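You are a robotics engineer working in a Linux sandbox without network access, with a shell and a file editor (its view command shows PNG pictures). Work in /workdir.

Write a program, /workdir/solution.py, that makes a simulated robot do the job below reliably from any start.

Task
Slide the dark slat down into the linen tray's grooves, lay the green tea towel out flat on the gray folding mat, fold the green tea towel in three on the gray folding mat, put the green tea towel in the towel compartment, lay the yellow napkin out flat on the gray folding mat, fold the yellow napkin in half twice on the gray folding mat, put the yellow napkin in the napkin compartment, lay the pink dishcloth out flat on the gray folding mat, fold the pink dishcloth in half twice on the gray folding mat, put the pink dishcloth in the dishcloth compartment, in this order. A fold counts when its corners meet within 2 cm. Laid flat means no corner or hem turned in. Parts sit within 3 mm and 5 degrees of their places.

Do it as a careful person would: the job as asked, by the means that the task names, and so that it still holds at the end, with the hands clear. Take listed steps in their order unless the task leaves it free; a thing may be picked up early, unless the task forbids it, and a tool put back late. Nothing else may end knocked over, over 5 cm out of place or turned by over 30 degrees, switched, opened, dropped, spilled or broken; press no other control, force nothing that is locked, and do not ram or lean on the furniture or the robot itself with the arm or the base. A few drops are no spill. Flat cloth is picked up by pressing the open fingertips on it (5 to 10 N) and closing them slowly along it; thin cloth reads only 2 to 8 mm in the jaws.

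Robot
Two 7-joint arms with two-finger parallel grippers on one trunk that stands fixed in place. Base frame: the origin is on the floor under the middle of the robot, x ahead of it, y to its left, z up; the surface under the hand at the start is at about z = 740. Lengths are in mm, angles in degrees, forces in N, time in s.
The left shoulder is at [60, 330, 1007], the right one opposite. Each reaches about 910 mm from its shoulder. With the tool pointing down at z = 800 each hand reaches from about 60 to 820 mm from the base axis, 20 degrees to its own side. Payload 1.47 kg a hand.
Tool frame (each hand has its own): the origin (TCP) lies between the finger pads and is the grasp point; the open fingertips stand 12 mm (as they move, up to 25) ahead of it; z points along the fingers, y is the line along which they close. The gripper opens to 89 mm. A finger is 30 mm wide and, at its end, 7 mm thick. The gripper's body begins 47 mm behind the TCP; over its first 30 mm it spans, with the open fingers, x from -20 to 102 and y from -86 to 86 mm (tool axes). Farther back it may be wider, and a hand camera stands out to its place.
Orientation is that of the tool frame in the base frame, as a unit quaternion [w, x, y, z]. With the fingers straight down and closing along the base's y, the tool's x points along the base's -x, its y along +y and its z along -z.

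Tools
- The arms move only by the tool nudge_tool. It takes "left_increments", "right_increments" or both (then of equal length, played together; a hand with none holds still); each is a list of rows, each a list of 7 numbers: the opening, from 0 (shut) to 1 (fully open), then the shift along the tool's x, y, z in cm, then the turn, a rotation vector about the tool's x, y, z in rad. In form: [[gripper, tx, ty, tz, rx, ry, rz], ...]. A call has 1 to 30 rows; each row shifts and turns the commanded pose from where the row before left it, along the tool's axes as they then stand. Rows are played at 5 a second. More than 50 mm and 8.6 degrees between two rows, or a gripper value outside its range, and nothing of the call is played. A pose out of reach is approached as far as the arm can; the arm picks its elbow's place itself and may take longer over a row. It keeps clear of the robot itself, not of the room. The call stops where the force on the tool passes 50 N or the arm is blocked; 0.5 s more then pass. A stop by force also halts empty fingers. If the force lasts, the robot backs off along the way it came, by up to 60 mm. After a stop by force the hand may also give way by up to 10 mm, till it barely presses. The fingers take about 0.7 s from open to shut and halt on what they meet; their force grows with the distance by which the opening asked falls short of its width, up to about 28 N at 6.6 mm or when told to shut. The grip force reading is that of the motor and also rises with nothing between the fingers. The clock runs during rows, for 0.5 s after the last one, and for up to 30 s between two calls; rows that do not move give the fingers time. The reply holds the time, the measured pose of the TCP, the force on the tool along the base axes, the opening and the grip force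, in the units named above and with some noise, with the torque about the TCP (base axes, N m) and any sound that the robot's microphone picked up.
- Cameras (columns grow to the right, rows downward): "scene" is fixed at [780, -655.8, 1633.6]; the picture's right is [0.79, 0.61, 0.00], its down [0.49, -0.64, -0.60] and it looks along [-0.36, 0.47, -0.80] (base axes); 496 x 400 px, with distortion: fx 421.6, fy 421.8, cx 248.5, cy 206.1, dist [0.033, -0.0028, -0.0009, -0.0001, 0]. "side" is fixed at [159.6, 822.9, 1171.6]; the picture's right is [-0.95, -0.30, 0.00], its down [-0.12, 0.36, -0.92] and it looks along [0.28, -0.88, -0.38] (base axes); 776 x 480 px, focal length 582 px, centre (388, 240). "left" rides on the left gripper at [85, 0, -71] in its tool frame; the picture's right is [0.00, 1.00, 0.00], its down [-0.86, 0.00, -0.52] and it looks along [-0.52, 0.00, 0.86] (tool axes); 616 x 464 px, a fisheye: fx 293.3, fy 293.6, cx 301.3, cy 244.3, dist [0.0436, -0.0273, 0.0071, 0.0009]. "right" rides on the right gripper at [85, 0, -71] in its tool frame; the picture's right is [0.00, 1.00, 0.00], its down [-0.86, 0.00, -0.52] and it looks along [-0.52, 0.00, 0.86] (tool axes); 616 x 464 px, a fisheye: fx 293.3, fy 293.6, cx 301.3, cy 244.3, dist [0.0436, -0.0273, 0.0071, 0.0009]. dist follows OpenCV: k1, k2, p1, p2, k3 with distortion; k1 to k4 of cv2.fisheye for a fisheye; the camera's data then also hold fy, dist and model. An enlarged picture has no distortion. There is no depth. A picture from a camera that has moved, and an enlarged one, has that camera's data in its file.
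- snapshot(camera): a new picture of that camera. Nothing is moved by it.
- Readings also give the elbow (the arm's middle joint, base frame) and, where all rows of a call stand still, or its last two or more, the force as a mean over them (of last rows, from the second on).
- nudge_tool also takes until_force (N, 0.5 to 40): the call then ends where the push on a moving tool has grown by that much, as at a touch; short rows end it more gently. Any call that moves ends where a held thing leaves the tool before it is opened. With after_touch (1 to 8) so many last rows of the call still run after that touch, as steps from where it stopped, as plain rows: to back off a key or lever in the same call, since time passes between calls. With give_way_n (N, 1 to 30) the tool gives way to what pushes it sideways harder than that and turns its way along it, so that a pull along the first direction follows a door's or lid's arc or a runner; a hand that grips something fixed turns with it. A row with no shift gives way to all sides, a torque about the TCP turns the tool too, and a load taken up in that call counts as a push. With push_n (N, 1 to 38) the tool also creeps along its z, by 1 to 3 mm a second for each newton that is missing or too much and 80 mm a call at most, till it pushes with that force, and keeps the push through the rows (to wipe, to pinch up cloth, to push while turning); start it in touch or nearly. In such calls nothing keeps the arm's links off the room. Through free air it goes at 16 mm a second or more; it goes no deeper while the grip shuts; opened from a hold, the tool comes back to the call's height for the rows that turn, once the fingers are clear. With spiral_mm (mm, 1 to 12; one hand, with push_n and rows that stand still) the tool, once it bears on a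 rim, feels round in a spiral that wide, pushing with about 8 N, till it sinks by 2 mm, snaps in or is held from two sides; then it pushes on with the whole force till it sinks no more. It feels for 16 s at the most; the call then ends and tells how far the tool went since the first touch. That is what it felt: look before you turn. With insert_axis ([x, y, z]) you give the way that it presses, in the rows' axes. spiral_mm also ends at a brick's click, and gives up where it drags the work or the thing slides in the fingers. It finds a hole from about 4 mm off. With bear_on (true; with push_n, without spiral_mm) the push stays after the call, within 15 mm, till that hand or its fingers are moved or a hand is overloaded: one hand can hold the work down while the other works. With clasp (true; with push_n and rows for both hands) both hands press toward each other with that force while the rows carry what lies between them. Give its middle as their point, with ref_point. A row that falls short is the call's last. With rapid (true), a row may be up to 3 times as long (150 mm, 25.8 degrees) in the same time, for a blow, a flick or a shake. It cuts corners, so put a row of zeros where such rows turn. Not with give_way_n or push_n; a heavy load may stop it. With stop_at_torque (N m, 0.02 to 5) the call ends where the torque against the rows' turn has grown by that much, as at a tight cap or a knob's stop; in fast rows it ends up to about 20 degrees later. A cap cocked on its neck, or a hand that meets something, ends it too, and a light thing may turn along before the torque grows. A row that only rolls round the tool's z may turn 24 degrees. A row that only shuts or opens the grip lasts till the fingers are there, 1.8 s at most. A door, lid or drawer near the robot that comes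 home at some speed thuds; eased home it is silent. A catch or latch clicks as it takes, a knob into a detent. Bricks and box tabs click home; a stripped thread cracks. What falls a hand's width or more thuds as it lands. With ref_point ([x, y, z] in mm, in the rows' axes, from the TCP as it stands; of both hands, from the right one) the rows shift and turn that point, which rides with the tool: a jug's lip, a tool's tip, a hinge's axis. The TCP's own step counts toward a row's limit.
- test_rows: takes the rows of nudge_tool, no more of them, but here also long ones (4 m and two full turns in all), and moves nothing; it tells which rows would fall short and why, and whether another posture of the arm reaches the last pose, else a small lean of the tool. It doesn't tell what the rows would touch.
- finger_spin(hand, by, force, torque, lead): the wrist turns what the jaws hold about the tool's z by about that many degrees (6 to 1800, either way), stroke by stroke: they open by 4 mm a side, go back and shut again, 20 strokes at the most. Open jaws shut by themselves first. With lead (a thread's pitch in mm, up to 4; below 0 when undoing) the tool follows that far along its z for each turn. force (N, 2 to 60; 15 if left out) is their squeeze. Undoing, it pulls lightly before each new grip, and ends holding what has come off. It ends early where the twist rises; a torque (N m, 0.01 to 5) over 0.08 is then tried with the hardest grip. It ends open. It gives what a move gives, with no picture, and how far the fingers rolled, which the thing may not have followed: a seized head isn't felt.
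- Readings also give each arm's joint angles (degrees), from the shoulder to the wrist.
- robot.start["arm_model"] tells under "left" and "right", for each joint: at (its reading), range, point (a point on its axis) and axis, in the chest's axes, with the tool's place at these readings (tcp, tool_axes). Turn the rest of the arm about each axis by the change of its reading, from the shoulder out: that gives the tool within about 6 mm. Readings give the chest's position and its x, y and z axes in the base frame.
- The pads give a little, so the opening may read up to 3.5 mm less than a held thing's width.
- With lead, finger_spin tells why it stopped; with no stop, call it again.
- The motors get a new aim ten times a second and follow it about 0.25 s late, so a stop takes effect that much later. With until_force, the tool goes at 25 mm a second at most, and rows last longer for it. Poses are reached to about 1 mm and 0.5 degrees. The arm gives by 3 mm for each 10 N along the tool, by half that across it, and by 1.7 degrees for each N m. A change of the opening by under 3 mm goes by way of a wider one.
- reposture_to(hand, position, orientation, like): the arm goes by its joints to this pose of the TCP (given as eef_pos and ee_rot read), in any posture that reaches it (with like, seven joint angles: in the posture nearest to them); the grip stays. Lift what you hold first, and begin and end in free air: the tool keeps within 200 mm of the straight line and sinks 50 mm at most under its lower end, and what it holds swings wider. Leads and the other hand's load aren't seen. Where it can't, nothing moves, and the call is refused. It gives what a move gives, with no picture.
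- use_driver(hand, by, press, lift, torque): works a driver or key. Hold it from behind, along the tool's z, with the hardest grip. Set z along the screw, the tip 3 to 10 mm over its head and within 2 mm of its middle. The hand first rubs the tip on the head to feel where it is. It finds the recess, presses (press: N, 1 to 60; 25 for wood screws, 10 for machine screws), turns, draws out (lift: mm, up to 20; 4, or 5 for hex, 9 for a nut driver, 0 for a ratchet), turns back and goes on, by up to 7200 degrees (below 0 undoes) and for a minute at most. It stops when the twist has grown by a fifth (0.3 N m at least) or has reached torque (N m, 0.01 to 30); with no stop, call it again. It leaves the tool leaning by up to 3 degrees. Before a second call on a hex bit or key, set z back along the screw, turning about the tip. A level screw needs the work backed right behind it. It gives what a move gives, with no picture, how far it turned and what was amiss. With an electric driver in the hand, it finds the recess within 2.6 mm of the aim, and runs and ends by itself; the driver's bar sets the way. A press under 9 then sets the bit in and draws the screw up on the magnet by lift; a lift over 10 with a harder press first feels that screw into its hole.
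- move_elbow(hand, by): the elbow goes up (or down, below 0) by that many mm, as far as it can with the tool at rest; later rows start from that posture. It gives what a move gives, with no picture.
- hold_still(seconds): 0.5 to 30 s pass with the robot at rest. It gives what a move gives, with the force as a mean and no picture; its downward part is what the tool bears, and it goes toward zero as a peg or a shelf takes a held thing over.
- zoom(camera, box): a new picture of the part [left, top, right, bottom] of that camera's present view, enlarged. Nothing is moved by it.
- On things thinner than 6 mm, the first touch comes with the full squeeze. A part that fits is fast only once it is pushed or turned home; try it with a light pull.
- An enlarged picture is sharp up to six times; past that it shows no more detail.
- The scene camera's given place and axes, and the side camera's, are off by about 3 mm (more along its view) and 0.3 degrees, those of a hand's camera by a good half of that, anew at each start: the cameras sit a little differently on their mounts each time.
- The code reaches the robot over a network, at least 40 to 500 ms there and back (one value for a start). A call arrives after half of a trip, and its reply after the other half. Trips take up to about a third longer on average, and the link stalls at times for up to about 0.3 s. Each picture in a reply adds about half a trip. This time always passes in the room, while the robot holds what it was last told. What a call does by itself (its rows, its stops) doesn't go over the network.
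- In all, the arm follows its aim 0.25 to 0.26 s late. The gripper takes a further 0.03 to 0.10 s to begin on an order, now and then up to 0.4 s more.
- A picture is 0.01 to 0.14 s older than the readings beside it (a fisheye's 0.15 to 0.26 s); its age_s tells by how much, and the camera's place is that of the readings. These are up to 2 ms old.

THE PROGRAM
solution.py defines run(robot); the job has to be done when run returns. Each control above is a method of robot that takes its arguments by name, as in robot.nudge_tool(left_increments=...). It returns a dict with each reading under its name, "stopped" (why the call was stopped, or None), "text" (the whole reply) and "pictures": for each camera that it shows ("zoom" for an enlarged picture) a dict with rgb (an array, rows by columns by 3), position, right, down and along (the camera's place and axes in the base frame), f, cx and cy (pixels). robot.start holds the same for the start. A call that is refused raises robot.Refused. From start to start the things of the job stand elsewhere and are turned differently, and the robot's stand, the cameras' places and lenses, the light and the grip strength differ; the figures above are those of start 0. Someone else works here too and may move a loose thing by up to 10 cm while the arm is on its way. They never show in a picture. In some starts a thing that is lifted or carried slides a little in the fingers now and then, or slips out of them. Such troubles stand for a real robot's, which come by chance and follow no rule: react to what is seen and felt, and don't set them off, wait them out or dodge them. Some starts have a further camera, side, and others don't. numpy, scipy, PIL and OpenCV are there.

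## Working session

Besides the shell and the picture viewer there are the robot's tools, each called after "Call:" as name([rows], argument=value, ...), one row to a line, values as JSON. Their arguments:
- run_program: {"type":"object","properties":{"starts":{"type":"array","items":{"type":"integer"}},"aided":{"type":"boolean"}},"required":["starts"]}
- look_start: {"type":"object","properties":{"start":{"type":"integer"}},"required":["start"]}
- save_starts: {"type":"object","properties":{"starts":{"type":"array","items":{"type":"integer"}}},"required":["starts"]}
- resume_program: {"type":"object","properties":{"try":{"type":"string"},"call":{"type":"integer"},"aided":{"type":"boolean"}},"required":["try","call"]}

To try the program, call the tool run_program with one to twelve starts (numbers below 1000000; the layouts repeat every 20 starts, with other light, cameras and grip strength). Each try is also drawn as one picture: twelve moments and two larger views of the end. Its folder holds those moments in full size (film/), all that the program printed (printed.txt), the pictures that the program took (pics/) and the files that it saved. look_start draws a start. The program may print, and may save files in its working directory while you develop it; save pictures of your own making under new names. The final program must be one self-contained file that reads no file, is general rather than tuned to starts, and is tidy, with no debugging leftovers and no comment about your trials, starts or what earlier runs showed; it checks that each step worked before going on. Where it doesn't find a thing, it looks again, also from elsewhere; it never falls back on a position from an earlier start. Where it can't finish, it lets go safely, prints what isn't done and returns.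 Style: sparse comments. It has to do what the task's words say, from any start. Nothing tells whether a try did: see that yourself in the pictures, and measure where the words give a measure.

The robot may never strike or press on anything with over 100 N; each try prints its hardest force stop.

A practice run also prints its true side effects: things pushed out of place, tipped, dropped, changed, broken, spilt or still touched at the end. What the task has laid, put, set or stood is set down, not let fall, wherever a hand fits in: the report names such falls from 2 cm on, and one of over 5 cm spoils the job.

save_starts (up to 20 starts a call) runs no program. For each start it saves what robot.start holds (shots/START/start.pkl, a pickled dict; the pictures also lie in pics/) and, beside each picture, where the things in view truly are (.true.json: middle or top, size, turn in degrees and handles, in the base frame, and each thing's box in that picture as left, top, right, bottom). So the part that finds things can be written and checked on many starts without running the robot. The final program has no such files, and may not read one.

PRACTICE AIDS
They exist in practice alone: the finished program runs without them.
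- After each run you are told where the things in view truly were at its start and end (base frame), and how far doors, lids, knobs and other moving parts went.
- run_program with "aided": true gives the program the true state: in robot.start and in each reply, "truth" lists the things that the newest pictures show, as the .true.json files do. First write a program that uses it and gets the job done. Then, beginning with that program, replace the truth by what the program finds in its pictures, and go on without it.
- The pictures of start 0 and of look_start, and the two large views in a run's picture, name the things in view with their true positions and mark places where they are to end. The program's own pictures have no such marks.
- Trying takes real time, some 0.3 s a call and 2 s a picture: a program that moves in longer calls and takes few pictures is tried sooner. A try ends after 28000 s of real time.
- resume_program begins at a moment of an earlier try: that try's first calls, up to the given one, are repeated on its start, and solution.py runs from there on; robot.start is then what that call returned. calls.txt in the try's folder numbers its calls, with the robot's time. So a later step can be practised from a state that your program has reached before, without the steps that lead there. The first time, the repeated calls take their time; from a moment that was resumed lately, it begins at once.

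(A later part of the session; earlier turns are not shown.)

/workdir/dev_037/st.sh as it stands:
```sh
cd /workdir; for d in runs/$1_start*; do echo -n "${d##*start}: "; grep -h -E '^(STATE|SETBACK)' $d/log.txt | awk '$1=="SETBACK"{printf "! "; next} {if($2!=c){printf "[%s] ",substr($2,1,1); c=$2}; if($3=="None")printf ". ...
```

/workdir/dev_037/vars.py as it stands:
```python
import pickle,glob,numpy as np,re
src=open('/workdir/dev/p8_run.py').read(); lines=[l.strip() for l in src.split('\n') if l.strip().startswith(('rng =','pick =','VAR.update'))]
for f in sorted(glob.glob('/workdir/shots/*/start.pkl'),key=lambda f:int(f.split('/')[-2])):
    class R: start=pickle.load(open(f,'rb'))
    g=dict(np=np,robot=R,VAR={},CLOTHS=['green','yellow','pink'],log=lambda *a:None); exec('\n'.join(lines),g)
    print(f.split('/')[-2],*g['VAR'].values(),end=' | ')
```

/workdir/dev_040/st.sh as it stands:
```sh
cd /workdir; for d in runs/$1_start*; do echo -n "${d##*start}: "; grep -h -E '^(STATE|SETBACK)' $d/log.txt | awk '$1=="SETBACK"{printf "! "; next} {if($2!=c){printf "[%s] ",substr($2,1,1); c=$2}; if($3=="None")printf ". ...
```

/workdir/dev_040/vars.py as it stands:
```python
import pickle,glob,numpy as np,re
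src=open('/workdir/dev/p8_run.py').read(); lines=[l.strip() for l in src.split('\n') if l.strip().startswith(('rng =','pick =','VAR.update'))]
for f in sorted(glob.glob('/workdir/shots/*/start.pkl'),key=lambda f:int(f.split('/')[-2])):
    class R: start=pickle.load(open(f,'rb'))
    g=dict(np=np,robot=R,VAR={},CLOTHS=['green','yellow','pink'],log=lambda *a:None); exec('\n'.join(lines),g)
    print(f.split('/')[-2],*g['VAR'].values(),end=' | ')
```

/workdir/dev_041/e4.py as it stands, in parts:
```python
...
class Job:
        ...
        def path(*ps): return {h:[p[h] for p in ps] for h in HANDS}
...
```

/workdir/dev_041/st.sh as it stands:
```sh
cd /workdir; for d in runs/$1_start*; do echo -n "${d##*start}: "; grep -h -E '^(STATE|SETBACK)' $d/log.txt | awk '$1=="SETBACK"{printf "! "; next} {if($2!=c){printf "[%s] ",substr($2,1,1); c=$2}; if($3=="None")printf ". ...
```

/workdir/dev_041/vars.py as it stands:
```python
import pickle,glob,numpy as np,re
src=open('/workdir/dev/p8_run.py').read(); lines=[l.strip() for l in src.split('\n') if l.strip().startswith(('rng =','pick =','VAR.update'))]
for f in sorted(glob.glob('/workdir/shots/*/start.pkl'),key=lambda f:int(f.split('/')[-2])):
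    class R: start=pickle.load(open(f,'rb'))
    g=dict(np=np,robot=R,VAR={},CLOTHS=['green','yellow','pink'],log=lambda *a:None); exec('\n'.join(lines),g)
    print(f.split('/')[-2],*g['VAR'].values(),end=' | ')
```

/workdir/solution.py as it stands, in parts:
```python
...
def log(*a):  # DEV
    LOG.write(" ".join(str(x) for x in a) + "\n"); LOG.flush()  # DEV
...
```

```bash
cd /workdir && ls runs | sed 's/_start.*//' | sort | uniq -c | tail -32 | tr '\n' ' '; echo; bash dev/st.sh 044; python3 dev/vars.py 044 2>/dev/null | head -14; for d in runs/044_start*; do echo "== $d"; grep -B4 -h "STOP" $d/log.txt | grep -v "^--" | grep -B4 -E "STOP.*(50 N|passed|force of)" | cut -c1-330 | tail -12; done 2>/dev/null | head -120
```

```text
     12 012      10 013       8 014      10 016      12 017      12 018       1 019       1 020       1 021       1 022       1 023       1 024       1 025       1 026       1 027      12 028       1 029       1 030       1 031       1 032       1 033       1 034      12 035       1 036      12 037       1 038       1 039      12 040      12 041       1 042       1 043      12 044 
11: [p] .... 0@134  1@156  2@182  3@204  4@218  5@245 [y] ..... 0@379  end 379
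12: [p] ...... 0@143  1@162  2@179  3@198  4@208  5@233 [y] ... 0@320  1@339  2@356  3@375  end 375
13: [y] ... 0@88 .. 0@154  1@175  2@191  3@214  4@225  5@245 [p] ...... end 372
15: [y] ..... 0@156  1@180  2@208  3@229  4@242 .... end 361
2: [y] .. 0@63 . 0@111  1@130  2@150  3@168  4@180 ... 0@285 ... 0@384  end 384
3: [y] .... 0@134 ... 0@249  1@271  2@290  3@314  4@327  5@354 [p] . end 360
35: [p] ... 0@94  1@115  2@137  3@156  4@170  5@199 [y] ..! .. 0@321  1@345 ! . end 364
38: [p] ...........! ..! ... end 374
4: [p] ..... 0@121  1@144  2@162  3@179  4@189  5@216 [y] ....... end 380
45: [p] .......! . 0@216  1@237  2@256  3@274  4@286 ... end 369
46: [y] .. 0@58  1@79 !  1@100  2@120  3@142  4@156 ...... 0@308 ... end 366
8: [y] ... 0@97 ........... end 385
0 pink 2 36 0.5 | 1 yellow 2 36 1.8 | 2 yellow 2 36 0.5 | 3 yellow 1 54 0.5 | 4 pink 2 36 1.8 | 5 yellow 2 36 0.5 | 6 pink 2 36 1.8 | 7 yellow 2 36 0.5 | 8 yellow 1 54 1.8 | 9 pink 2 36 0.5 | 10 pink 2 36 1.8 | 11 pink 2 54 0.5 | 12 pink 1 36 0.5 | 13 yellow 1 36 1.8 | 14 pink 1 36 1.8 | 15 yellow 2 54 1.8 | 16 pink 2 36 0.5 | 17 pink 2 36 0.5 | 18 pink 1 36 0.5 | 19 yellow 1 54 0.5 | 30 pink 1 54 1.8 | 34 pink 1 36 0.5 | 35 pink 1 54 0.5 | 36 yellow 1 54 0.5 | 37 pink 1 54 0.5 | 38 pink 1 54 1.8 | 39 pink 2 36 1.8 | 40 yellow 2 36 0.5 | 41 yellow 2 36 0.5 | 42 yellow 2 36 0.5 | 43 pink 1 36 0.5 | 44 pink 2 36 0.5 | 45 pink 2 54 1.8 | 46 yellow 2 54 0.5 | 47 pink 2 36 0.5 | 48 pink 1 36 1.8 | 49 pink 1 36 0.5 | 50 pink 1 54 1.8 | 51 yellow 1 36 1.8 | 52 yellow 1 54 1.8 | == runs/044_start11
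== runs/044_start12
== runs/044_start13
== runs/044_start15
== runs/044_start2
== runs/044_start3
== runs/044_start35
  278.4 n7 l [392, 65, 1003, 180, 0, 0, 0] err [2.9, 1.2, 3.0, -0.0] F [1.1, -0.4, -0.8] w 2.0 q [74, -12, -32, 117, -7, 73, 44] | r [392, -98, 1003, -180, 0, 0, 0] err [-1.9, 3.9, -1.7, -0.0] F [0.5, 0.7, -0.1] w 2.0 q [10, -15, 23, 122, 6, 72, 30] 
  280.0 n13 l [392, 137, 1003, 180, 0, 0, 0] err [0.8, -60.1, 1.1, -0.0] F [0.0, -1.7, 0.5] w 2.0 q [76, -15, -35, 119, -9, 73, 45] | r [392, -170, 1003, -180, 0, 0, 0] err [-1.3, 65.0, -2.4, -0.0] F [0.8, 2.5, -0.2] w 2.0 q [9, -16, 22, 123, 6, 72, 28] STOP stopped in row 4 (left hand): the force on the tool changed by as much 
PRESS [('left', np.float64(5.3)), ('right', np.float64(3.2))]
  301.9 n9 l [314, 99, 749, 270, 0, 0, 0] err [1.2, 1.1, 1.6, 0.2] F [-0.4, 0.2, 0.1] w 1.9 q [48, 0, -6, 155, 0, 25, 132] | r [479, 101, 749, -90, 0, 0, 0] err [-0.2, 1.2, 0.6, 0.2] F [0.0, 0.1, 0.0] w 2.7 q [24, 43, 26, 94, -24, 49, -30] 
PINCH [('left', 1.9), ('right', 2.7)]
  305.5 n14 l [392, 73, 1003, 180, 0, 0, 0] err [-0.1, -0.4, -1.1, -0.0] F [0.7, 0.0, 0.3] w 1.9 q [59, -12, -19, 119, -4, 73, 41] | r [392, -89, 1003, -180, 0, 0, 0] err [1.2, -0.2, -1.8, -0.2] F [0.4, -0.7, 0.2] w 2.7 q [11, -14, 22, 121, 6, 72, 31] 
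  307.2 n13 l [392, 146, 1003, 180, 0, 0, 0] err [1.0, -58.5, 0.5, -0.0] F [0.3, -1.6, -0.1] w 1.9 q [62, -14, -23, 120, -5, 73, 41] | r [392, -162, 1003, -180, 0, 0, 0] err [0.5, 58.2, 0.9, -0.0] F [-1.0, 2.3, -0.2] w 2.7 q [11, -16, 21, 122, 6, 73, 29] STOP stopped in row 4 (left hand): the force on the tool changed by as much
  348.1 n6 r [289, -15, 834, -87, 4, 0, 52] err [-0.8, -3.3, 0.6, 0.1] F [-0.1, 0.0, -0.8] w 52.0 q [36, -8, 19, 145, -1, 40, -37] 
  350.2 n7 r [289, -15, 744, -87, 4, 0, 52] err [-2.1, -2.6, -0.5, -0.2] F [-0.1, -0.0, -0.2] w 52.0 q [35, 8, 19, 148, -14, 23, -26] 
  351.5 n3 r [289, -15, 742, -87, 4, 0, 52] err [-2.4, -2.3, 1.1, -0.4] F [-1.6, -2.4, 2.7] w 52.4 q [35, 8, 19, 148, -14, 23, -26] 
PRESS [('right', np.float64(2.7))]
  353.3 n11 r [316, -14, 751, -87, 4, 0, 0] err [-33.7, -2.2, -5.5, 0.2] F [-2.6, -0.7, 6.1] w 10.0 q [34, 8, 21, 148, -9, 25, -30] STOP stopped in row 6 (right hand): the force on the tool passed its limit at 56 N (the readings are from after the stop); the commanded pose is now the measured one // right joints allow a turn abo
== runs/044_start38
== runs/044_start4
== runs/044_start45
  254.3 n7 r [393, 0, 1040, -180, 12, 0, 89] err [3.2, -0.3, -4.2, 0.2] F [-0.1, -0.3, 0.1] w 89.1 q [-5, -14, 49, 114, 3, 67, 42] | l [400, 290, 980, 180, 0, 0, 24] err [0.3, -3.4, -4.4, 0.2] F [0.0, 1.4, 0.0] w 24.2 q [-24, -29, 26, 136, 13, 71, -5] 
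  256.2 n0 r [395, 0, 1037, -180, 12, 0, 89] err [0.3, -0.0, -0.1, -0.2] F [0.4, 0.0, -0.4] w 89.1 q [40, -9, 9, 114, -8, 67, 51] STOP reposture // stops so far: 1, the hardest at 50 N
  307.9 n11 l [668, 130, 758, 90, 22, 0, 0] err [0.8, 2.8, 1.0, 0.2] F [-1.5, -0.9, 1.5] w 3.5 q [-130, -41, 148, 108, 31, 18, -89] 
  309.1 n3 l [680, 130, 763, 90, 22, 0, 26] err [0.9, 0.6, 1.1, 0.2] F [-0.2, 0.1, 0.1] w 25.8 q [-130, -42, 148, 105, 31, 20, -89] 
  310.5 n4 l [692, 130, 833, 90, 22, 0, 26] err [-1.6, 3.9, -2.5, 0.1] F [0.0, -0.3, -0.7] w 25.8 q [-127, -37, 142, 103, 27, 29, -87] 
  312.6 n7 l [582, 130, 1040, 180, 12, 0, 89] err [-1.3, 3.4, 1.0, 0.1] F [0.3, -0.1, 0.4] w 88.9 q [-89, -18, 101, 98, 16, 67, 10] | r [400, -370, 980, -180, 0, 0, 89] err [-0.8, 0.5, 3.5, 0.0] F [-0.2, 0.3, 0.7] w 88.7 q [23, -29, -25, 135, -12, 72, 5] 
  315.8 n0 l [581, 133, 1041, 180, 12, 0, 89] err [-0.1, 0.2, 0.2, -0.1] F [-0.2, -0.1, 0.2] w 88.9 q [14, 5, 9, 98, -6, 66, 25] STOP reposture // stops so far: 1, the hardest at 50 N
PRESS [('left', np.float64(3.2)), ('right', np.float64(4.4))]
  353.7 n9 l [441, -81, 747, 165, 0, 0, 0] err [-6.7, -2.0, 3.3, -0.3] F [-1.1, -3.8, 0.2] w 3.2 q [25, 34, 25, 107, -20, 43, 46] | r [403, -227, 751, -195, 0, 0, 0] err [1.8, 3.5, 1.8, -0.2] F [0.9, 4.0, -0.0] w 4.5 q [20, 2, -3, 152, 0, 26, 32] 
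PINCH [('left', 3.2), ('right', 4.5)]
  355.8 n7 l [394, 4, 999, 180, 0, 0, 0] err [-4.3, -0.5, -1.8, -0.3] F [0.3, -3.8, -0.3] w 2.7 q [16, -3, 28, 111, 2, 71, 43] | r [394, -143, 999, -180, 0, 0, 0] err [1.3, 2.3, -0.4, -0.1] F [-0.6, 3.8, -0.3] w 4.5 q [25, -18, 4, 126, 1, 72, 28] 
  357.0 n13 l [394, 81, 999, 180, 0, 0, 0] err [-4.3, -76.7, 0.6, -0.3] F [-0.3, -4.8, -0.2] w 2.2 q [16, -4, 28, 111, 2, 72, 43] | r [394, -221, 999, -180, 0, 0, 0] err [1.2, 80.9, 0.0, 0.1] F [0.4, 3.3, -0.4] w 4.5 q [25, -18, 4, 126, 1, 72, 28] STOP stopped in row 2 (right hand): the force on the tool changed by as much as wa
== runs/044_start46
  294.2 n15 l [395, 61, 1003, 180, 0, -2, 0] err [-2.1, -0.3, 0.8, -0.2] F [0.2, -0.3, 0.0] w 1.8 q [-26, -21, 56, 118, 19, 74, 23] | r [396, -78, 1003, -180, 0, 2, 0] err [0.6, -1.1, -1.6, 0.2] F [-0.3, -0.2, -0.2] w 2.4 q [15, -13, 19, 120, 6, 71, 31] 
  295.7 n15 l [395, 145, 1003, 180, 0, 0, 0] err [-1.6, -72.3, 0.4, -0.2] F [-0.2, -2.5, 0.0] w 1.8 q [-25, -23, 53, 120, 20, 74, 21] | r [396, -162, 1003, -180, 0, 0, 0] err [-0.4, 71.6, -1.3, 0.3] F [-0.2, 1.6, 0.3] w 2.4 q [15, -14, 18, 122, 6, 71, 29] STOP stopped in row 4 (left hand): the force on the tool changed by as muc
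  321.2 n13 l [297, -117, 867, 180, 0, 0, 0] err [-0.4, 0.4, -1.6, -0.3] F [0.4, 0.2, -0.7] w 1.9 q [-54, -31, 108, 114, 34, 60, 38] | r [520, -116, 867, -180, 0, 0, 0] err [1.7, -0.4, -0.7, -0.0] F [0.1, -0.1, -0.2] w 2.4 q [-10, 15, 37, 115, -11, 54, 33] 
  323.8 n9 l [297, 45, 752, 180, -5, -24, 0] err [-0.4, 1.4, -1.2, -0.3] F [-0.3, 0.6, 0.5] w 1.9 q [-63, -7, 110, 154, 73, 27, -20] | r [519, 46, 752, -180, 0, -30, 0] err [1.4, -0.7, -1.3, 0.2] F [0.1, 0.2, 0.1] w 2.4 q [37, 62, 21, 58, -37, 90, 60] 
  326.1 n8 l [296, 81, 837, 180, -6, -22, 24] err [0.9, 1.3, 0.1, -0.1] F [0.7, 0.8, 0.5] w 24.5 q [-102, 27, 134, 161, 5, 31, 30] | r [519, 82, 837, -180, 3, -27, 24] err [1.7, 0.0, -0.5, -0.0] F [1.0, -0.2, -0.2] w 23.6 q [42, 59, 20, 47, -35, 98, 58] 
  328.2 n6 r [332, -68, 1040, -180, 12, 0, 89] err [1.5, 0.0, 0.5, 0.2] F [0.1, -0.3, 0.4] w 88.9 q [20, -30, 24, 129, 4, 70, 40] | l [400, 290, 980, 180, 0, 0, 24] err [-0.3, 1.5, 0.2, 0.0] F [0.1, 0.5, 1.0] w 24.5 q [-127, 35, 143, 135, -21, 74, 26] 
  332.1 n0 l [400, 290, 980, 180, 0, 0, 24] err [0.3, 0.5, 0.6, 0.0] F [-0.6, 0.2, -0.7] w 24.5 q [6, -26, 0, 136, 0, 70, 7] STOP reposture // stops so far: 1, the hardest at 50 N
PRESS [('left', np.float64(2.4)), ('right', np.float64(6.5))]
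  339.3 n9 l [489, -47, 750, 96, 0, 0, 0] err [0.2, 0.4, 0.1, 0.2] F [-0.5, 0.0, 0.1] w 2.1 q [28, 35, 15, 103, -12, 44, -35] | r [344, -65, 752, -268, 0, 0, 0] err [1.6, -1.1, -1.2, 0.2] F [-0.2, -0.2, 0.2] w 1.6 q [-2, 10, 43, 145, -14, 28, 141] 
PINCH [('left', 2.1), ('right', 1.6)]
  342.7 n14 l [395, 16, 1003, 180, 0, -2, 0] err [0.0, 0.6, 0.9, -0.3] F [-0.2, -0.9, 0.1] w 2.1 q [29, -5, 13, 113, 3, 71, 41] | r [396, -127, 1003, -180, 0, 2, 0] err [1.1, -0.5, -0.4, -0.3] F [0.5, -0.3, -0.7] w 1.6 q [8, -18, 20, 125, 8, 72, 24] 
  344.2 n14 l [395, 98, 1003, 180, 0, 0, 0] err [0.2, -72.7, 0.4, -0.0] F [0.0, -1.9, 0.0] w 2.1 q [28, -6, 13, 114, 3, 71, 40] | r [396, -209, 1003, -180, 0, 0, 0] err [1.1, 72.5, 0.7, 0.1] F [0.9, 2.4, -0.4] w 1.6 q [7, -19, 19, 125, 8, 72, 22] STOP stopped in row 4 (left hand): the force on the tool changed by as much as was 
== runs/044_start8
```

```bash
cd /workdir && for d in runs/044_start*; do grep -h "^SETBACK" $d/log.txt | sed "s|^|${d##*start}: |" | cut -c1-260; done; cat /tmp/hem.py 2>/dev/null | head -60
```

```text
35: SETBACK stopped in row 4 (right hand): the force on the tool passed its limit at 50 N (the readings are from after the stop); the commanded pose is now the measured one
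35: SETBACK stopped in row 6 (right hand): the force on the tool passed its limit at 56 N (the readings are from after the stop); the commanded pose is now the measured one
38: SETBACK stopped in row 13 (right hand): the held thing left the tool; the commanded pose is now the measured one
38: SETBACK the cloth slipped out
45: SETBACK stopped in row 4 (right hand): the force on the tool passed its limit at 50 N (the readings are from after the stop); the commanded pose is now the measured one
46: SETBACK stopped in row 5 (left hand): the force on the tool passed its limit at 50 N (the readings are from after the stop); the commanded pose is now the measured one
import cv2,numpy as np,sys,glob
from scipy import ndimage
fs=sys.argv[1:]; out=[]
for f in fs:
    im=cv2.imread(f); rgb=im[:,:,::-1].astype(np.float32)+4
    r,b=np.log(rgb[...,0]/rgb[...,1]),np.log(rgb[...,2]/rgb[...,1])
    pink=(r>0.3)&(b>-0.12); yel=(b<-0.8)&(r<-0.36*b)
    m=pink if pink.sum()>yel.sum() else yel
    m=cv2.morphologyEx(m.astype(np.uint8),cv2.MORPH_CLOSE,np.ones((41,41)))
    l,n=ndimage.label(m); m=ndimage.binary_fill_holes(l==1+np.argmax(np.bincount(l.ravel())[1:]))
    area=17000 if m.mean()>0.25 or 'end' in f else 34000
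    res=(area/m.sum())**.5; s=res/0.5
    rgb=cv2.resize(rgb,None,fx=s,fy=s,interpolation=cv2.INTER_AREA if s<1 else cv2.INTER_CUBIC); m=cv2.resize(m.astype(np.uint8),rgb.shape[1::-1],interpolation=0)>0
    level=cv2.GaussianBlur(np.log(np.maximum(rgb[...,0],1)),(0,0),1.0)
    v=cv2.morphologyEx(level,cv2.MORPH_BLACKHAT,cv2.getStructuringElement(cv2.MORPH_ELLIPSE,(9,9)))
    d=ndimage.distance_transform_edt(m)*0.5
    vis=np.clip(rgb*(200/np.percentile(rgb.max(2),92)),0,255).astype(np.uint8)[:,:,::-1].copy()
    vis[(v>0.06)&(d>3)]=(255,255,0); vis[(v>0.12)&(d>3)]=(255,0,0); vis[np.abs(d-17)<0.4]=(0,255,0)
    c=[int(x) for x in ndimage.center_of_mass(m)]; vis=np.pad(vis,((300,300),(300,300),(0,0)))[c[0]+300-280:c[0]+300+280,c[1]+300-165:c[1]+300+165] if area>2e4 else np.pad(np.pad(vis,((300,300),(300,300),(0,0)))[c[0]+300-165:c[0]+300+165,c[1]+300-165:c[1]+300+165],((115,115),(0,0),(0,0)))
    vis=vis.copy(); cv2.putText(vis,"%d %d"%(((v>0.06)&(d>17)).sum()/4,((v>0.12)&(d>17)).sum()/4),(4,20),0,0.7,(255,255,255),2)
    out.append(cv2.resize(vis,None,fx=.82,fy=.82,interpolation=cv2.INTER_AREA))
while len(out)%7: out.append(out[0]*0)
cv2.imwrite('/tmp/o.png',np.vstack([np.hstack(out[i:i+7]) for i in range(0,len(out),7)]))
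```

```bash
cd /workdir && for s in 35 45 46; do echo "== $s"; grep -B7 -h "passed its limit" runs/044_start$s/log.txt | grep -v "^SETBACK" | cut -c1-260 | awk '!seen[$0]++' ; done; for r in 040 041 037; do for d in runs/${r}_start*; do grep -h "^SETBACK" $d/log.txt | sed "s|^|$r ${d##*start}: |" | cut -c1-130; done; done
```

```text
== 35
  240.9 n9 l [318, -55, 751, 176, 0, 0, 0] err [0.2, 1.3, -2.4, -0.1] F [-0.3, 0.1, -0.0] w 2.4 q [75, 19, -19, 130, 11, 33, 44] | r [362, -202, 752, -150, 0, 0, 0] err [2.5, -4.5, -3.8, 0.2] F [-0.0, 0.0, 0.3] w 2.4 q [8, -2, 14, 158, 0, 24, -8] 
PINCH [('left', 2.4), ('right', 2.4)]
  243.2 n8 l [392, 7, 1003, 180, 0, 0, 0] err [0.7, -0.5, -2.0, -0.1] F [0.2, -0.1, 1.0] w 2.4 q [71, -3, -26, 110, -1, 73, 45] | r [392, -143, 1003, -180, 0, 0, 0] err [3.5, -3.7, -3.6, 0.2] F [0.8, -0.6, -0.2] w 2.4 q [8, -19, 18, 126, 6, 73, 23] 
  244.9 n14 l [392, 86, 1003, 180, 0, 0, 0] err [0.3, -67.7, -1.8, -0.1] F [0.5, -1.6, 0.3] w 2.4 q [70, -5, -26, 112, -2, 73, 45] | r [392, -222, 1003, -180, 0, 0, 0] err [2.8, 62.8, -3.5, 0.3] F [1.0, 1.0, -0.9] w 2.4 q [8, -21, 17, 127, 6, 73, 21] STOP stop
STRETCH 174 True 2.4 2.4
  246.9 n6 l [582, 79, 1038, 180, 0, 0, 0] err [0.0, 1.4, -1.0, -0.1] F [0.3, -0.9, -0.8] w 2.4 q [49, 24, -33, 73, 13, 87, 18] | r [582, -95, 1038, -180, 0, 0, 0] err [3.3, 0.3, -3.4, 0.3] F [0.3, -0.4, -0.6] w 2.4 q [10, 22, 19, 75, -7, 85, 28] 
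  251.0 n17 l [280, 69, 748, 180, 0, 0, 0] err [0.1, 1.6, -0.9, -0.1] F [-0.6, 0.0, 0.1] w 2.4 q [70, 0, -20, 156, 0, 24, 50] | r [280, -85, 748, -180, 0, 0, 0] err [3.1, -2.4, -3.0, 0.1] F [-0.5, -1.9, 6.8] w 2.4 q [18, -1, 30, 158, 1, 23, 47] 
  253.1 n4 l [280, 69, 743, 180, 0, 0, 0] err [0.2, 1.6, 1.7, -0.1] F [-0.1, 2.7, 8.3] w 2.4 q [70, 1, -20, 156, 0, 24, 49] | r [280, -85, 743, -180, 0, 0, 0] err [3.4, -1.2, 2.4, 0.1] F [-3.3, -5.1, 18.7] w 2.4 q [18, -1, 30, 157, 0, 24, 47] STOP stopped in r
--
EXCESS 1 [ 5.4 -1.6 -1.4  7.6]
STATE yellow 1 345
SAVE 14 edge 13
  348.1 n6 r [289, -15, 834, -87, 4, 0, 52] err [-0.8, -3.3, 0.6, 0.1] F [-0.1, 0.0, -0.8] w 52.0 q [36, -8, 19, 145, -1, 40, -37] 
  350.2 n7 r [289, -15, 744, -87, 4, 0, 52] err [-2.1, -2.6, -0.5, -0.2] F [-0.1, -0.0, -0.2] w 52.0 q [35, 8, 19, 148, -14, 23, -26] 
  351.5 n3 r [289, -15, 742, -87, 4, 0, 52] err [-2.4, -2.3, 1.1, -0.4] F [-1.6, -2.4, 2.7] w 52.4 q [35, 8, 19, 148, -14, 23, -26] 
PRESS [('right', np.float64(2.7))]
  353.3 n11 r [316, -14, 751, -87, 4, 0, 0] err [-33.7, -2.2, -5.5, 0.2] F [-2.6, -0.7, 6.1] w 10.0 q [34, 8, 21, 148, -9, 25, -30] STOP stopped in row 6 (right hand): the force on the tool passed its limit at 56 N (the readings are from after the stop); the c
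== 45
  167.3 n9 l [298, 18, 747, 194, 0, 0, 0] err [-1.2, 5.1, 2.9, -0.2] F [-0.3, 0.1, 0.0] w 2.5 q [17, 8, 34, 146, -10, 27, 74] | r [347, -124, 754, -159, 0, 0, 0] err [-0.8, 0.2, -3.8, -0.0] F [-0.4, 0.0, 0.3] w 2.3 q [23, 2, 12, 153, -1, 26, 15] 
PINCH [('left', 2.5), ('right', 2.3)]
  170.1 n7 l [394, 21, 999, 180, 0, 0, 0] err [-1.4, 4.0, 1.1, 0.1] F [0.0, 0.0, 0.4] w 2.5 q [13, -6, 28, 114, 3, 72, 40] | r [394, -126, 999, -180, 0, 0, 0] err [-3.1, 0.0, -3.2, -0.1] F [-0.2, -0.3, -0.3] w 2.3 q [18, -18, 12, 126, 4, 71, 28] 
  171.4 n13 l [394, 98, 999, 180, 0, 0, 0] err [-1.5, -64.6, 2.3, 0.1] F [0.4, -0.9, 0.2] w 2.5 q [12, -8, 28, 115, 4, 72, 39] | r [394, -204, 999, -180, 0, 0, 0] err [-2.3, 70.0, -3.2, -0.1] F [0.5, 1.2, -0.3] w 2.3 q [18, -18, 11, 126, 4, 71, 27] STOP stoppe
STRETCH 164 True 2.5 2.3
  173.4 n6 l [584, 73, 1034, 180, 0, 0, 0] err [-3.6, 3.6, 3.6, -0.1] F [-0.4, -3.2, 0.7] w 2.5 q [10, 22, 22, 74, -8, 85, 31] | r [584, -92, 1034, -180, 0, 0, 0] err [0.0, -0.4, 0.1, -0.1] F [0.1, 2.5, 0.5] w 2.3 q [17, 20, 10, 76, -3, 84, 26] 
  178.2 n17 l [284, 63, 748, 180, 0, 0, 0] err [-0.4, 2.0, 2.5, -0.1] F [-0.7, 0.2, -0.1] w 2.5 q [17, 1, 32, 154, -1, 25, 51] | r [284, -82, 748, -180, 0, 0, 0] err [-0.7, -0.9, -3.0, -0.1] F [0.2, 0.4, 4.6] w 2.3 q [26, 0, 22, 157, 1, 23, 48] 
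  179.8 n4 l [284, 63, 743, 180, 0, 0, 0] err [-0.7, 0.9, 4.1, -0.1] F [-0.1, 0.1, -0.1] w 2.5 q [17, 2, 32, 154, -2, 24, 52] | r [284, -82, 743, -180, 0, 0, 0] err [0.3, 0.4, 2.0, 0.0] F [-4.2, -4.9, 18.8] w 2.3 q [26, 0, 22, 157, 0, 23, 48] STOP stopped in r
== 46
EXCESS 1 [ 6.5 -2.8  5.5  3.3]
STATE yellow 1 79
SAVE 3 edge 32
  81.8 n6 l [310, 38, 836, 270, 4, -6, 53] err [-1.0, 0.9, 0.1, -0.0] F [0.4, 0.8, 0.3] w 52.6 q [2, -17, 49, 150, 23, 36, 122] | r [310, -50, 836, -270, 4, 6, 53] err [0.1, -0.5, 0.7, -0.2] F [0.1, -0.7, 0.1] w 53.5 q [54, -14, -7, 153, -2, 34, 140] 
  83.8 n7 l [310, 38, 745, 270, 4, -6, 53] err [-0.3, 0.8, 0.7, 0.2] F [-0.0, -0.2, -0.1] w 52.6 q [-2, 7, 47, 153, -14, 16, 149] | r [310, -50, 745, -270, 4, 6, 53] err [1.2, 0.5, 0.4, -0.1] F [0.2, 0.4, -0.0] w 53.5 q [54, 4, -6, 155, 4, 14, 135] 
  85.0 n3 l [310, 38, 743, 270, 4, -6, 53] err [-0.4, 0.9, 1.2, 0.2] F [-0.5, 1.4, 3.3] w 53.3 q [-1, 8, 47, 153, -15, 16, 150] | r [310, -50, 743, -270, 4, 6, 53] err [1.4, 0.5, 1.6, -0.1] F [0.0, -0.9, 2.4] w 53.5 q [54, 4, -6, 155, 4, 14, 135] 
PRESS [('left', np.float64(3.3)), ('right', np.float64(2.4))]
  86.6 n11 l [338, 38, 753, 270, 4, -6, 0] err [-14.2, -0.0, -6.6, 0.4] F [-0.7, 0.0, 0.7] w 18.0 q [-2, 9, 46, 151, -15, 17, 147] | r [338, -50, 753, -270, 4, 6, 0] err [-11.1, 0.9, -5.9, -0.3] F [-1.2, -0.6, 2.4] w 17.8 q [52, 5, -6, 153, 7, 15, 130] STOP st
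040 11: SETBACK stopped in row 3 (right hand): the force on the tool passed its limit at 50 N (the readings are from after the sto
040 13: SETBACK stopped in row 18 (left hand): the held thing left the tool; the commanded pose is now the measured one
040 8: SETBACK the fingers closed on nothing
041 12: SETBACK the cloth slipped out
041 15: SETBACK a hand could not get to its place
041 15: SETBACK stopped in row 4 (left hand): the force on the tool passed its limit at 54 N (the readings are from after the stop
041 46: SETBACK stopped in row 3 (left hand): the held thing left the tool; the commanded pose is now the measured one
041 8: SETBACK the cloth slipped out
037 11: SETBACK stopped in row 6 (left hand): the force on the tool passed its limit at 50 N (the readings are from after the stop
037 11: SETBACK stopped in row 4 (left hand): the force on the tool passed its limit at 50 N (the readings are from after the stop
037 11: SETBACK stopped in row 7 (left hand): the force on the tool passed its limit at 50 N (the readings are from after the stop
037 12: SETBACK stopped in row 5 (left hand): the force on the tool passed its limit at 55 N (the readings are from after the stop
037 12: SETBACK stopped in row 3 (right hand): the held thing left the tool; the commanded pose is now the measured one
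037 12: SETBACK stopped in row 16 (left hand): the held thing left the tool; the commanded pose is now the measured one
037 13: SETBACK stopped in row 3 (right hand): the held thing left the tool; the commanded pose is now the measured one
037 14: SETBACK stopped in row 3 (left hand): the held thing left the tool; the commanded pose is now the measured one
037 15: SETBACK stopped in row 4 (right hand): the force on the tool passed its limit at 50 N (the readings are from after the sto
037 15: SETBACK stopped in row 6 (right hand): the force on the tool passed its limit at 51 N (the readings are from after the sto
037 2: SETBACK a hand could not get to its place
037 2: SETBACK stopped in row 4 (left hand): the force on the tool passed its limit at 50 N (the readings are from after the stop)
037 2: SETBACK stopped in row 4 (right hand): the force on the tool passed its limit at 50 N (the readings are from after the stop
037 39: SETBACK a hand could not get to its place
037 45: SETBACK stopped in row 4 (left hand): the force on the tool passed its limit at 50 N (the readings are from after the stop
037 45: SETBACK stopped in row 7 (left hand): the force on the tool passed its limit at 50 N (the readings are from after the stop
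037 45: SETBACK a hand could not get to its place
037 8: SETBACK stopped in row 3 (left hand): the held thing left the tool; the commanded pose is now the measured one
037 8: SETBACK stopped in row 3 (left hand): the held thing left the tool; the commanded pose is now the measured one
```

```bash
cd /workdir && for r in 036 038 039 042 043 034 033; do for d in runs/${r}_start*; do echo -n "$d: "; python3 - <<E
import os,glob
d="$d"
fs=glob.glob(d+'/*')+glob.glob(d+'/*/*')
t=[os.path.getmtime(f) for f in fs]
print(round(max(t)-min(t)), open(d+'/calls.txt').read().strip().split('\n')[-1][:100], len(open(d+'/calls.txt').read().strip().split('\n')))
E
done; done; ls -la --time-style=full-iso runs/044_start8 | head -30; head -30 runs/044_start8/calls.txt | cut -c1-150
```

```text
runs/036_start2: 1797907409 65 110.1 s zoom 65
runs/038_start17: 1797909663 64 105.2 s snapshot 64
runs/039_start2: 1797910205 103 162.9 s snapshot 103
runs/042_start2: 1797916158 10 12.7 s nudge_tool 10
runs/043_start4: 1797916256 9 10.3 s nudge_tool 9
runs/034_start12: 1797904282 73 112.0 s zoom 73
runs/033_start12: 1797904051 64 103.9 s zoom 64
total 2360
drwxr-xr-x   4 agent agent    4096 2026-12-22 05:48:08.953273723 +0000 .
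drwxr-xr-x 214 agent agent   12288 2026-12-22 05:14:21.785203858 +0000 ..
-rw-r--r--   1 agent agent    4069 1970-01-01 00:00:00.000000000 +0000 calls.txt
drwxr-xr-x   2 agent agent    4096 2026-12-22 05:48:08.869273720 +0000 film
-rw-r--r--   1 agent agent 1213952 1970-01-01 00:00:00.000000000 +0000 film.png
-rw-r--r--   1 agent agent   47278 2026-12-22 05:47:35.533272571 +0000 log.txt
-rw-r--r--   1 agent agent   78721 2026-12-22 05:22:45.035936513 +0000 near04_fold.jpg
drwxr-xr-x   2 agent agent    4096 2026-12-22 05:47:30.542057773 +0000 pics
-rw-r--r--   1 agent agent      53 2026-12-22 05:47:35.541272571 +0000 printed.txt
-rw-r--r--   1 agent agent   94410 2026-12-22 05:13:02.429001144 +0000 solution.py
-rw-r--r--   1 agent agent   65733 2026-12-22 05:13:36.318594773 +0000 top00.jpg
-rw-r--r--   1 agent agent   65968 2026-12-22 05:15:48.662337026 +0000 top01.jpg
-rw-r--r--   1 agent agent   63030 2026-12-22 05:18:09.286999353 +0000 top02.jpg
-rw-r--r--   1 agent agent   64182 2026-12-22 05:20:46.417217114 +0000 top03.jpg
-rw-r--r--   1 agent agent   63179 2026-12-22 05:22:45.062026443 +0000 top04.jpg
-rw-r--r--   1 agent agent   64414 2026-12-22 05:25:36.594404054 +0000 top05.jpg
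-rw-r--r--   1 agent agent   63592 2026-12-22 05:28:46.309233653 +0000 top06.jpg
-rw-r--r--   1 agent agent   63151 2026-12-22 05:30:41.446285259 +0000 top07.jpg
-rw-r--r--   1 agent agent   64089 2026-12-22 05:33:11.749696466 +0000 top08.jpg
-rw-r--r--   1 agent agent   65284 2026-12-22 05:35:46.494359508 +0000 top09.jpg
-rw-r--r--   1 agent agent   66221 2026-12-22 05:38:26.494444217 +0000 top10.jpg
-rw-r--r--   1 agent agent   62311 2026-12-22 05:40:50.162347712 +0000 top11.jpg
-rw-r--r--   1 agent agent   65892 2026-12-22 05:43:01.099640676 +0000 top12.jpg
-rw-r--r--   1 agent agent   65370 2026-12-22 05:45:23.520062888 +0000 top13.jpg
1 3.0 s nudge_tool
2 3.2 s snapshot
3 3.6 s snapshot
4 5.4 s nudge_tool
5 5.6 s snapshot
6 6.0 s snapshot
7 7.9 s nudge_tool
8 8.1 s snapshot
9 10.2 s nudge_tool
10 12.4 s nudge_tool
11 14.9 s nudge_tool
12 16.6 s nudge_tool
13 18.7 s nudge_tool
14 24.5 s nudge_tool
15 28.4 s nudge_tool
16 29.9 s nudge_tool
17 32.6 s nudge_tool
18 36.0 s nudge_tool
19 36.3 s snapshot
20 39.1 s nudge_tool
21 41.2 s nudge_tool
22 42.5 s nudge_tool
23 43.9 s nudge_tool
24 45.2 s nudge_tool
25 47.7 s nudge_tool
26 50.0 s nudge_tool
27 51.8 s nudge_tool
28 53.7 s nudge_tool
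29 57.6 s nudge_tool
30 59.1 s nudge_tool
```

```bash
cd /workdir && python3 - <<'E'
import os,glob
for r in ['016','017','018','028','035','036','037','038','039','040','041','044','034','033']:
    out=[]
    for d in sorted(glob.glob(f'runs/{r}_start*')):
        try:
            t=os.path.getmtime(d+'/log.txt')-os.path.getmtime(d+'/solution.py')
            s=float(open(d+'/calls.txt').read().strip().split('\n')[-1].split()[1])
            out.append('%d/%d=%.1f'%(t,s,t/s))
        except Exception as e: out.append('?')
    print(r,' '.join(out))
E
grep -B12 -A3 "passed its limit" runs/040_start11/log.txt | cut -c1-250 | head -30;  grep -B8 -A1 "passed its limit" runs/041_start15/log.txt | cut -c1-250 | head -30
```

```text
016 2987/666=4.5 2536/647=3.9 2715/646=4.2 2853/659=4.3 3029/649=4.7 3158/650=4.9 3016/651=4.6 3165/658=4.8 2908/661=4.4 2863/659=4.3
017 2137/387=5.5 2155/407=5.3 1685/390=4.3 2124/395=5.4 2095/389=5.4 1887/391=4.8 1825/390=4.7 1967/411=4.8 1911/403=4.7 1955/395=4.9 1951/393=5.0 1906/388=4.9
018 2297/416=5.5 1980/426=4.6 2035/411=4.9 2193/415=5.3 1901/405=4.7 2326/406=5.7 2094/409=5.1 2223/430=5.2 2106/423=5.0 2269/426=5.3 2015/406=5.0 2094/421=5.0
028 1830/443=4.1 1960/451=4.3 2083/435=4.8 2136/444=4.8 2170/445=4.9 1869/452=4.1 1941/455=4.3 1999/456=4.4 2170/442=4.9 2104/440=4.8 2162/446=4.8 1921/438=4.4
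035 1604/396=4.0 1936/394=4.9 1619/396=4.1 1617/385=4.2 1759/399=4.4 1964/403=4.9 1792/389=4.6 1946/400=4.9 1745/401=4.3 1773/404=4.4 1646/408=4.0 1688/392=4.3
036 365/110=3.3
037 1064/270=3.9 1208/292=4.1 1211/268=4.5 1185/266=4.4 1181/286=4.1 1225/276=4.4 1342/282=4.8 1200/284=4.2 1257/270=4.6 1306/272=4.8 1072/270=4.0 1149/264=4.3
038 327/105=3.1
039 438/162=2.7
040 1161/273=4.2 1241/278=4.5 1348/285=4.7 1294/285=4.5 1192/287=4.1 1329/282=4.7 1156/271=4.3 1089/265=4.1 1144/280=4.1 1126/275=4.1 1204/272=4.4 1092/265=4.1
041 1687/406=4.2 1771/428=4.1 1584/409=3.9 1648/417=3.9 1550/417=3.7 1927/420=4.6 2043/424=4.8 1648/411=4.0 1773/408=4.3 1860/428=4.3 1794/413=4.3 1954/423=4.6
044 1655/382=4.3 1769/377=4.7 1938/375=5.2 1819/364=5.0 1917/388=4.9 1775/363=4.9 1730/368=4.7 1995/378=5.3 1827/383=4.8 1887/372=5.1 1806/368=4.9 2073/388=5.3
034 116/112=1.0
033 66/103=0.6
  233.1 n5 l [340, -14, 834, 191, 0, 0, 36] err [-1.6, -7.9, 2.2, -0.4] F [0.1, 0.1, -0.3] w 35.4 q [27, 5, 25, 130, -3, 45, 64] | r [381, -206, 834, -165, 0, 0, 36] err [-1.2, -3.3, -3.0, -0.1] F [0.0, -0.6, -0.4] w 35.7 q [-6, -16, 28, 152, 10, 43,
  235.4 n7 l [340, -14, 743, 191, 0, 0, 36] err [-0.1, -3.8, 2.9, -0.4] F [0.0, -0.6, 0.8] w 35.4 q [29, 17, 22, 134, -12, 31, 71] | r [381, -206, 743, -165, 0, 0, 36] err [0.4, -3.7, 1.5, -0.2] F [-5.3, -2.2, 15.3] w 36.3 q [-9, 2, 30, 155, -3, 24, 
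  237.0 n3 l [340, -14, 741, 191, 0, 0, 36] err [-0.1, -4.3, 4.2, -0.4] F [-1.4, 0.2, 3.5] w 36.0 q [29, 18, 21, 133, -13, 31, 71] | r [381, -206, 743, -165, 0, 0, 36] err [0.4, -3.7, 1.5, -0.2] F [-5.3, -2.4, 15.2] w 36.3 q [-9, 2, 30, 155, -3, 24, 
PRESS [('left', np.float64(3.5)), ('right', np.float64(15.2))]
  239.8 n9 l [343, -33, 749, 191, 0, 0, 0] err [-0.2, -2.7, 1.3, -0.5] F [-0.2, 0.0, 0.2] w 4.2 q [30, 19, 22, 130, -13, 33, 72] | r [376, -187, 754, -165, 0, 0, 0] err [0.9, -3.2, -1.2, -0.2] F [-0.1, 0.1, 0.5] w 2.5 q [-7, 0, 31, 154, 0, 26, 9] 
PINCH [('left', 4.2), ('right', 2.5)]
  242.1 n7 l [394, 9, 999, 180, 0, 0, 0] err [-0.7, -3.6, 1.0, -0.3] F [0.1, 0.0, -1.2] w 4.3 q [22, -2, 22, 110, 1, 73, 43] | r [394, -144, 999, -180, 0, 0, 0] err [0.9, -4.6, -1.7, 0.0] F [-0.7, 0.3, 0.6] w 2.5 q [-8, -22, 31, 127, 12, 73, 18] 
  244.1 n13 l [394, 83, 999, 180, 0, 0, 0] err [0.4, -63.3, 2.1, -0.5] F [-0.2, -1.5, -0.2] w 4.2 q [22, -5, 21, 112, 2, 72, 41] | r [395, -219, 999, -180, 0, 0, 0] err [2.3, 56.0, -1.8, 0.1] F [-0.2, 2.9, -1.2] w 2.5 q [-8, -23, 30, 128, 12, 73, 16]
STRETCH 180 True 4.2 2.5
  247.0 n6 l [584, 83, 1034, 180, 0, 0, 0] err [0.1, 0.1, 3.1, -0.3] F [0.3, -0.3, -0.6] w 4.0 q [15, 22, 14, 74, -5, 85, 28] | r [584, -97, 1034, -180, 0, 0, 0] err [0.6, -0.1, -0.1, 0.1] F [0.4, 0.5, 0.2] w 2.5 q [-2, 23, 35, 76, -13, 85, 32] 
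  251.4 n17 l [290, 72, 748, 180, 0, 0, 0] err [0.5, 1.8, 3.1, -0.3] F [0.8, -0.2, 0.2] w 4.0 q [24, 0, 24, 155, 0, 25, 48] | r [290, -88, 748, -180, 0, 0, 0] err [1.5, -2.7, -1.5, 0.0] F [-1.1, -0.6, 3.5] w 2.5 q [1, -1, 45, 157, 1, 24, 45] 
  253.9 n4 l [290, 72, 743, 180, 0, 0, 0] err [0.6, 1.6, 3.6, -0.5] F [-0.4, -0.1, 1.4] w 4.0 q [24, 1, 24, 155, -2, 24, 49] | r [290, -88, 743, -180, 0, 0, 0] err [1.5, -2.6, 2.4, 0.0] F [-3.3, -5.9, 17.6] w 2.5 q [1, 0, 45, 157, -1, 24, 46] 
  255.8 n3 l [290, 72, 741, 180, 0, 0, 0] err [0.5, 1.6, 5.7, -0.3] F [-1.0, 2.3, 7.9] w 4.0 q [24, 1, 24, 155, -2, 24, 49] | r [290, -88, 743, -180, 0, 0, 0] err [2.4, -1.6, 2.6, 0.0] F [-3.7, -5.2, 19.6] w 2.5 q [1, 0, 45, 156, -1, 24, 47] STOP sto
SETBACK stopped in row 3 (right hand): the force on the tool passed its limit at 50 N (the readings are from after the stop); the commanded pose is now the measured one
  258.0 n2 l [290, 73, 750, 180, 0, 0, 40] err [-0.0, -0.3, -0.9, 0.0] F [-0.3, -1.1, -1.0] w 40.2 q [24, 1, 24, 155, -1, 25, 49] | r [293, -90, 749, -180, 0, -1, 40] err [0.9, -0.6, -0.7, 0.0] F [-0.5, -0.5, -0.7] w 39.7 q [1, -1, 45, 156, 0, 24, 46
  260.1 n5 r [294, -160, 900, -180, 0, -1, 40] err [0.4, -0.6, -0.7, 0.0] F [0.7, -0.2, -0.2] w 39.7 q [8, -38, 26, 154, 17, 62, 21] 
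  262.0 n5 l [289, 120, 900, 180, 0, 0, 40] err [0.1, -2.3, -0.7, 0.0] F [0.3, 0.4, -0.6] w 40.2 q [25, -30, 17, 151, 10, 58, 34] 
  199.2 n6 l [288, 47, 836, 267, 4, -6, 50] err [-0.4, 1.7, -1.1, 0.1] F [0.8, 0.5, -0.2] w 49.1 q [12, -20, 41, 154, 24, 37, 119] | r [282, -41, 836, -273, 4, 6, 50] err [0.2, -0.2, -0.8, -0.2] F [0.7, 0.1, -0.2] w 49.4 q [-14, -37, 68, 151, 48, 48,
  201.3 n7 l [288, 47, 746, 267, 4, -6, 50] err [0.3, -0.8, 0.3, -0.0] F [-0.3, 0.6, -0.2] w 49.1 q [2, 3, 48, 158, -2, 13, 138] | r [282, -41, 746, -273, 4, 6, 50] err [-0.3, 0.5, -0.4, -0.0] F [0.3, -0.4, -0.4] w 49.4 q [-39, -24, 101, 153, 57, 26,
  202.7 n3 l [288, 47, 744, 267, 4, -6, 50] err [0.6, -0.8, 1.3, -0.1] F [-1.6, 3.7, 7.8] w 49.8 q [2, 3, 48, 157, -3, 14, 139] | r [282, -41, 744, -273, 4, 6, 50] err [-0.3, -0.1, -0.2, -0.0] F [0.2, -1.0, -0.1] w 49.4 q [-40, -24, 102, 153, 58, 26,
  204.0 n3 l [288, 47, 744, 267, 4, -6, 50] err [0.7, -0.9, 1.4, -0.1] F [-1.8, 3.5, 7.2] w 49.8 q [2, 3, 48, 157, -3, 14, 139] | r [282, -41, 742, -273, 4, 6, 50] err [-0.6, 0.1, 0.9, -0.0] F [-1.6, -2.0, 4.1] w 50.0 q [-40, -24, 103, 153, 58, 26, 1
PRESS [('left', np.float64(7.2)), ('right', np.float64(4.1))]
  206.8 n10 l [313, 45, 754, 267, 4, -6, 0] err [1.3, 0.4, -0.8, -0.2] F [0.2, 0.1, 0.2] w 8.9 q [1, 4, 46, 154, -4, 16, 136] | r [308, -43, 751, -273, 4, 6, 0] err [-27.0, 2.3, -9.8, 1.1] F [-45.4, 5.1, -8.1] w 51.0 q [-44, -24, 104, 151, 57, 29, 10
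  208.2 n10 l [313, 45, 754, 267, 4, -6, 0] err [1.6, 0.3, -0.6, -0.2] F [-0.0, 1.3, -0.3] w 8.9 q [1, 4, 46, 154, -4, 16, 136] | r [308, -43, 751, -273, 4, 6, 0] err [-26.9, 2.4, -9.8, 1.1] F [-46.6, 4.9, -8.1] w 51.0 q [-44, -24, 104, 151, 57, 29, 
SETBACK a hand could not get to its place
  209.5 n2 l [315, 45, 756, 266, 4, -6, 40] err [-0.2, 0.3, -0.4, 0.0] F [0.3, 0.4, 0.2] w 40.0 q [0, 3, 46, 154, -2, 16, 134] | r [308, -43, 754, -273, 4, 6, 40] err [-25.2, 2.7, -11.6, 0.9] F [1.7, -1.7, 5.1] w 54.0 q [-43, -24, 103, 151, 57, 29, 1
  211.3 n5 l [339, 111, 900, 266, 4, -7, 40] err [0.4, -5.0, -1.0, -0.1] F [0.3, 0.6, 0.6] w 40.0 q [4, -29, 32, 149, 24, 51, 105] 
--
EXCESS 1 [ 7.1  2.7  5.  -0.5]
STATE yellow 1 326
SAVE 12 edge 10
  328.9 n6 l [288, 53, 836, 267, 4, -6, 51] err [-2.2, -0.8, -3.8, 0.1] F [-0.7, 3.2, -1.7] w 50.9 q [2, -24, 50, 154, 32, 39, 114] | r [283, -35, 836, -273, 4, 6, 51] err [0.4, 0.8, 2.3, -0.7] F [-1.4, -2.6, 1.3] w 50.6 q [-12, -34, 66, 151, 46, 46,
  331.1 n7 l [288, 53, 746, 267, 4, -6, 51] err [0.8, 0.7, -1.6, -0.4] F [-2.5, 4.6, 9.1] w 52.5 q [-15, 4, 63, 158, -7, 14, 141] | r [283, -35, 746, -273, 4, 6, 51] err [-0.1, 2.0, 1.7, -0.5] F [0.1, -1.6, 0.1] w 50.6 q [-43, -18, 104, 153, 49, 22, 
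  332.5 n3 l [288, 53, 746, 267, 4, -6, 51] err [0.5, 0.7, -2.0, -0.4] F [-3.5, 6.5, 11.4] w 52.6 q [-15, 4, 63, 158, -7, 14, 141] | r [283, -35, 744, -273, 4, 6, 51] err [0.4, 2.7, 2.4, -0.5] F [-0.4, -3.5, 1.4] w 50.6 q [-45, -17, 106, 153, 50, 21,
  333.9 n3 l [288, 53, 746, 267, 4, -6, 51] err [0.4, 0.7, -2.0, -0.3] F [-2.9, 6.4, 10.1] w 52.6 q [-15, 4, 63, 158, -7, 14, 141] | r [283, -35, 742, -273, 4, 6, 51] err [-0.1, 2.8, 2.3, -0.3] F [-2.6, -3.7, 4.4] w 51.3 q [-46, -18, 107, 153, 50, 21
PRESS [('left', np.float64(10.1)), ('right', np.float64(4.4))]
  335.3 n11 l [315, 51, 757, 267, 4, -6, 0] err [-28.3, 2.1, -12.3, -0.3] F [-1.1, 2.6, 1.7] w 44.0 q [-18, 4, 66, 157, -2, 16, 136] | r [310, -37, 751, -273, 4, 6, 0] err [-35.4, 4.5, -5.9, 0.1] F [-21.1, -7.6, 19.6] w 33.7 q [-43, -17, 105, 153, 49
SETBACK stopped in row 4 (left hand): the force on the tool passed its limit at 54 N (the readings are from after the stop) (hand on the other arm); the commanded pose is now the measured one
  337.8 n2 l [286, 53, 748, 267, 1, -6, 40] err [1.0, 1.1, -0.1, 0.1] F [-0.2, -0.4, 0.3] w 38.1 q [-19, 2, 68, 157, 3, 17, 133] | r [274, -32, 748, -273, 3, 7, 40] err [6.4, -0.1, -1.8, 0.0] F [0.4, -0.1, -0.5] w 39.6 q [-45, -17, 105, 152, 49, 23, 
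```

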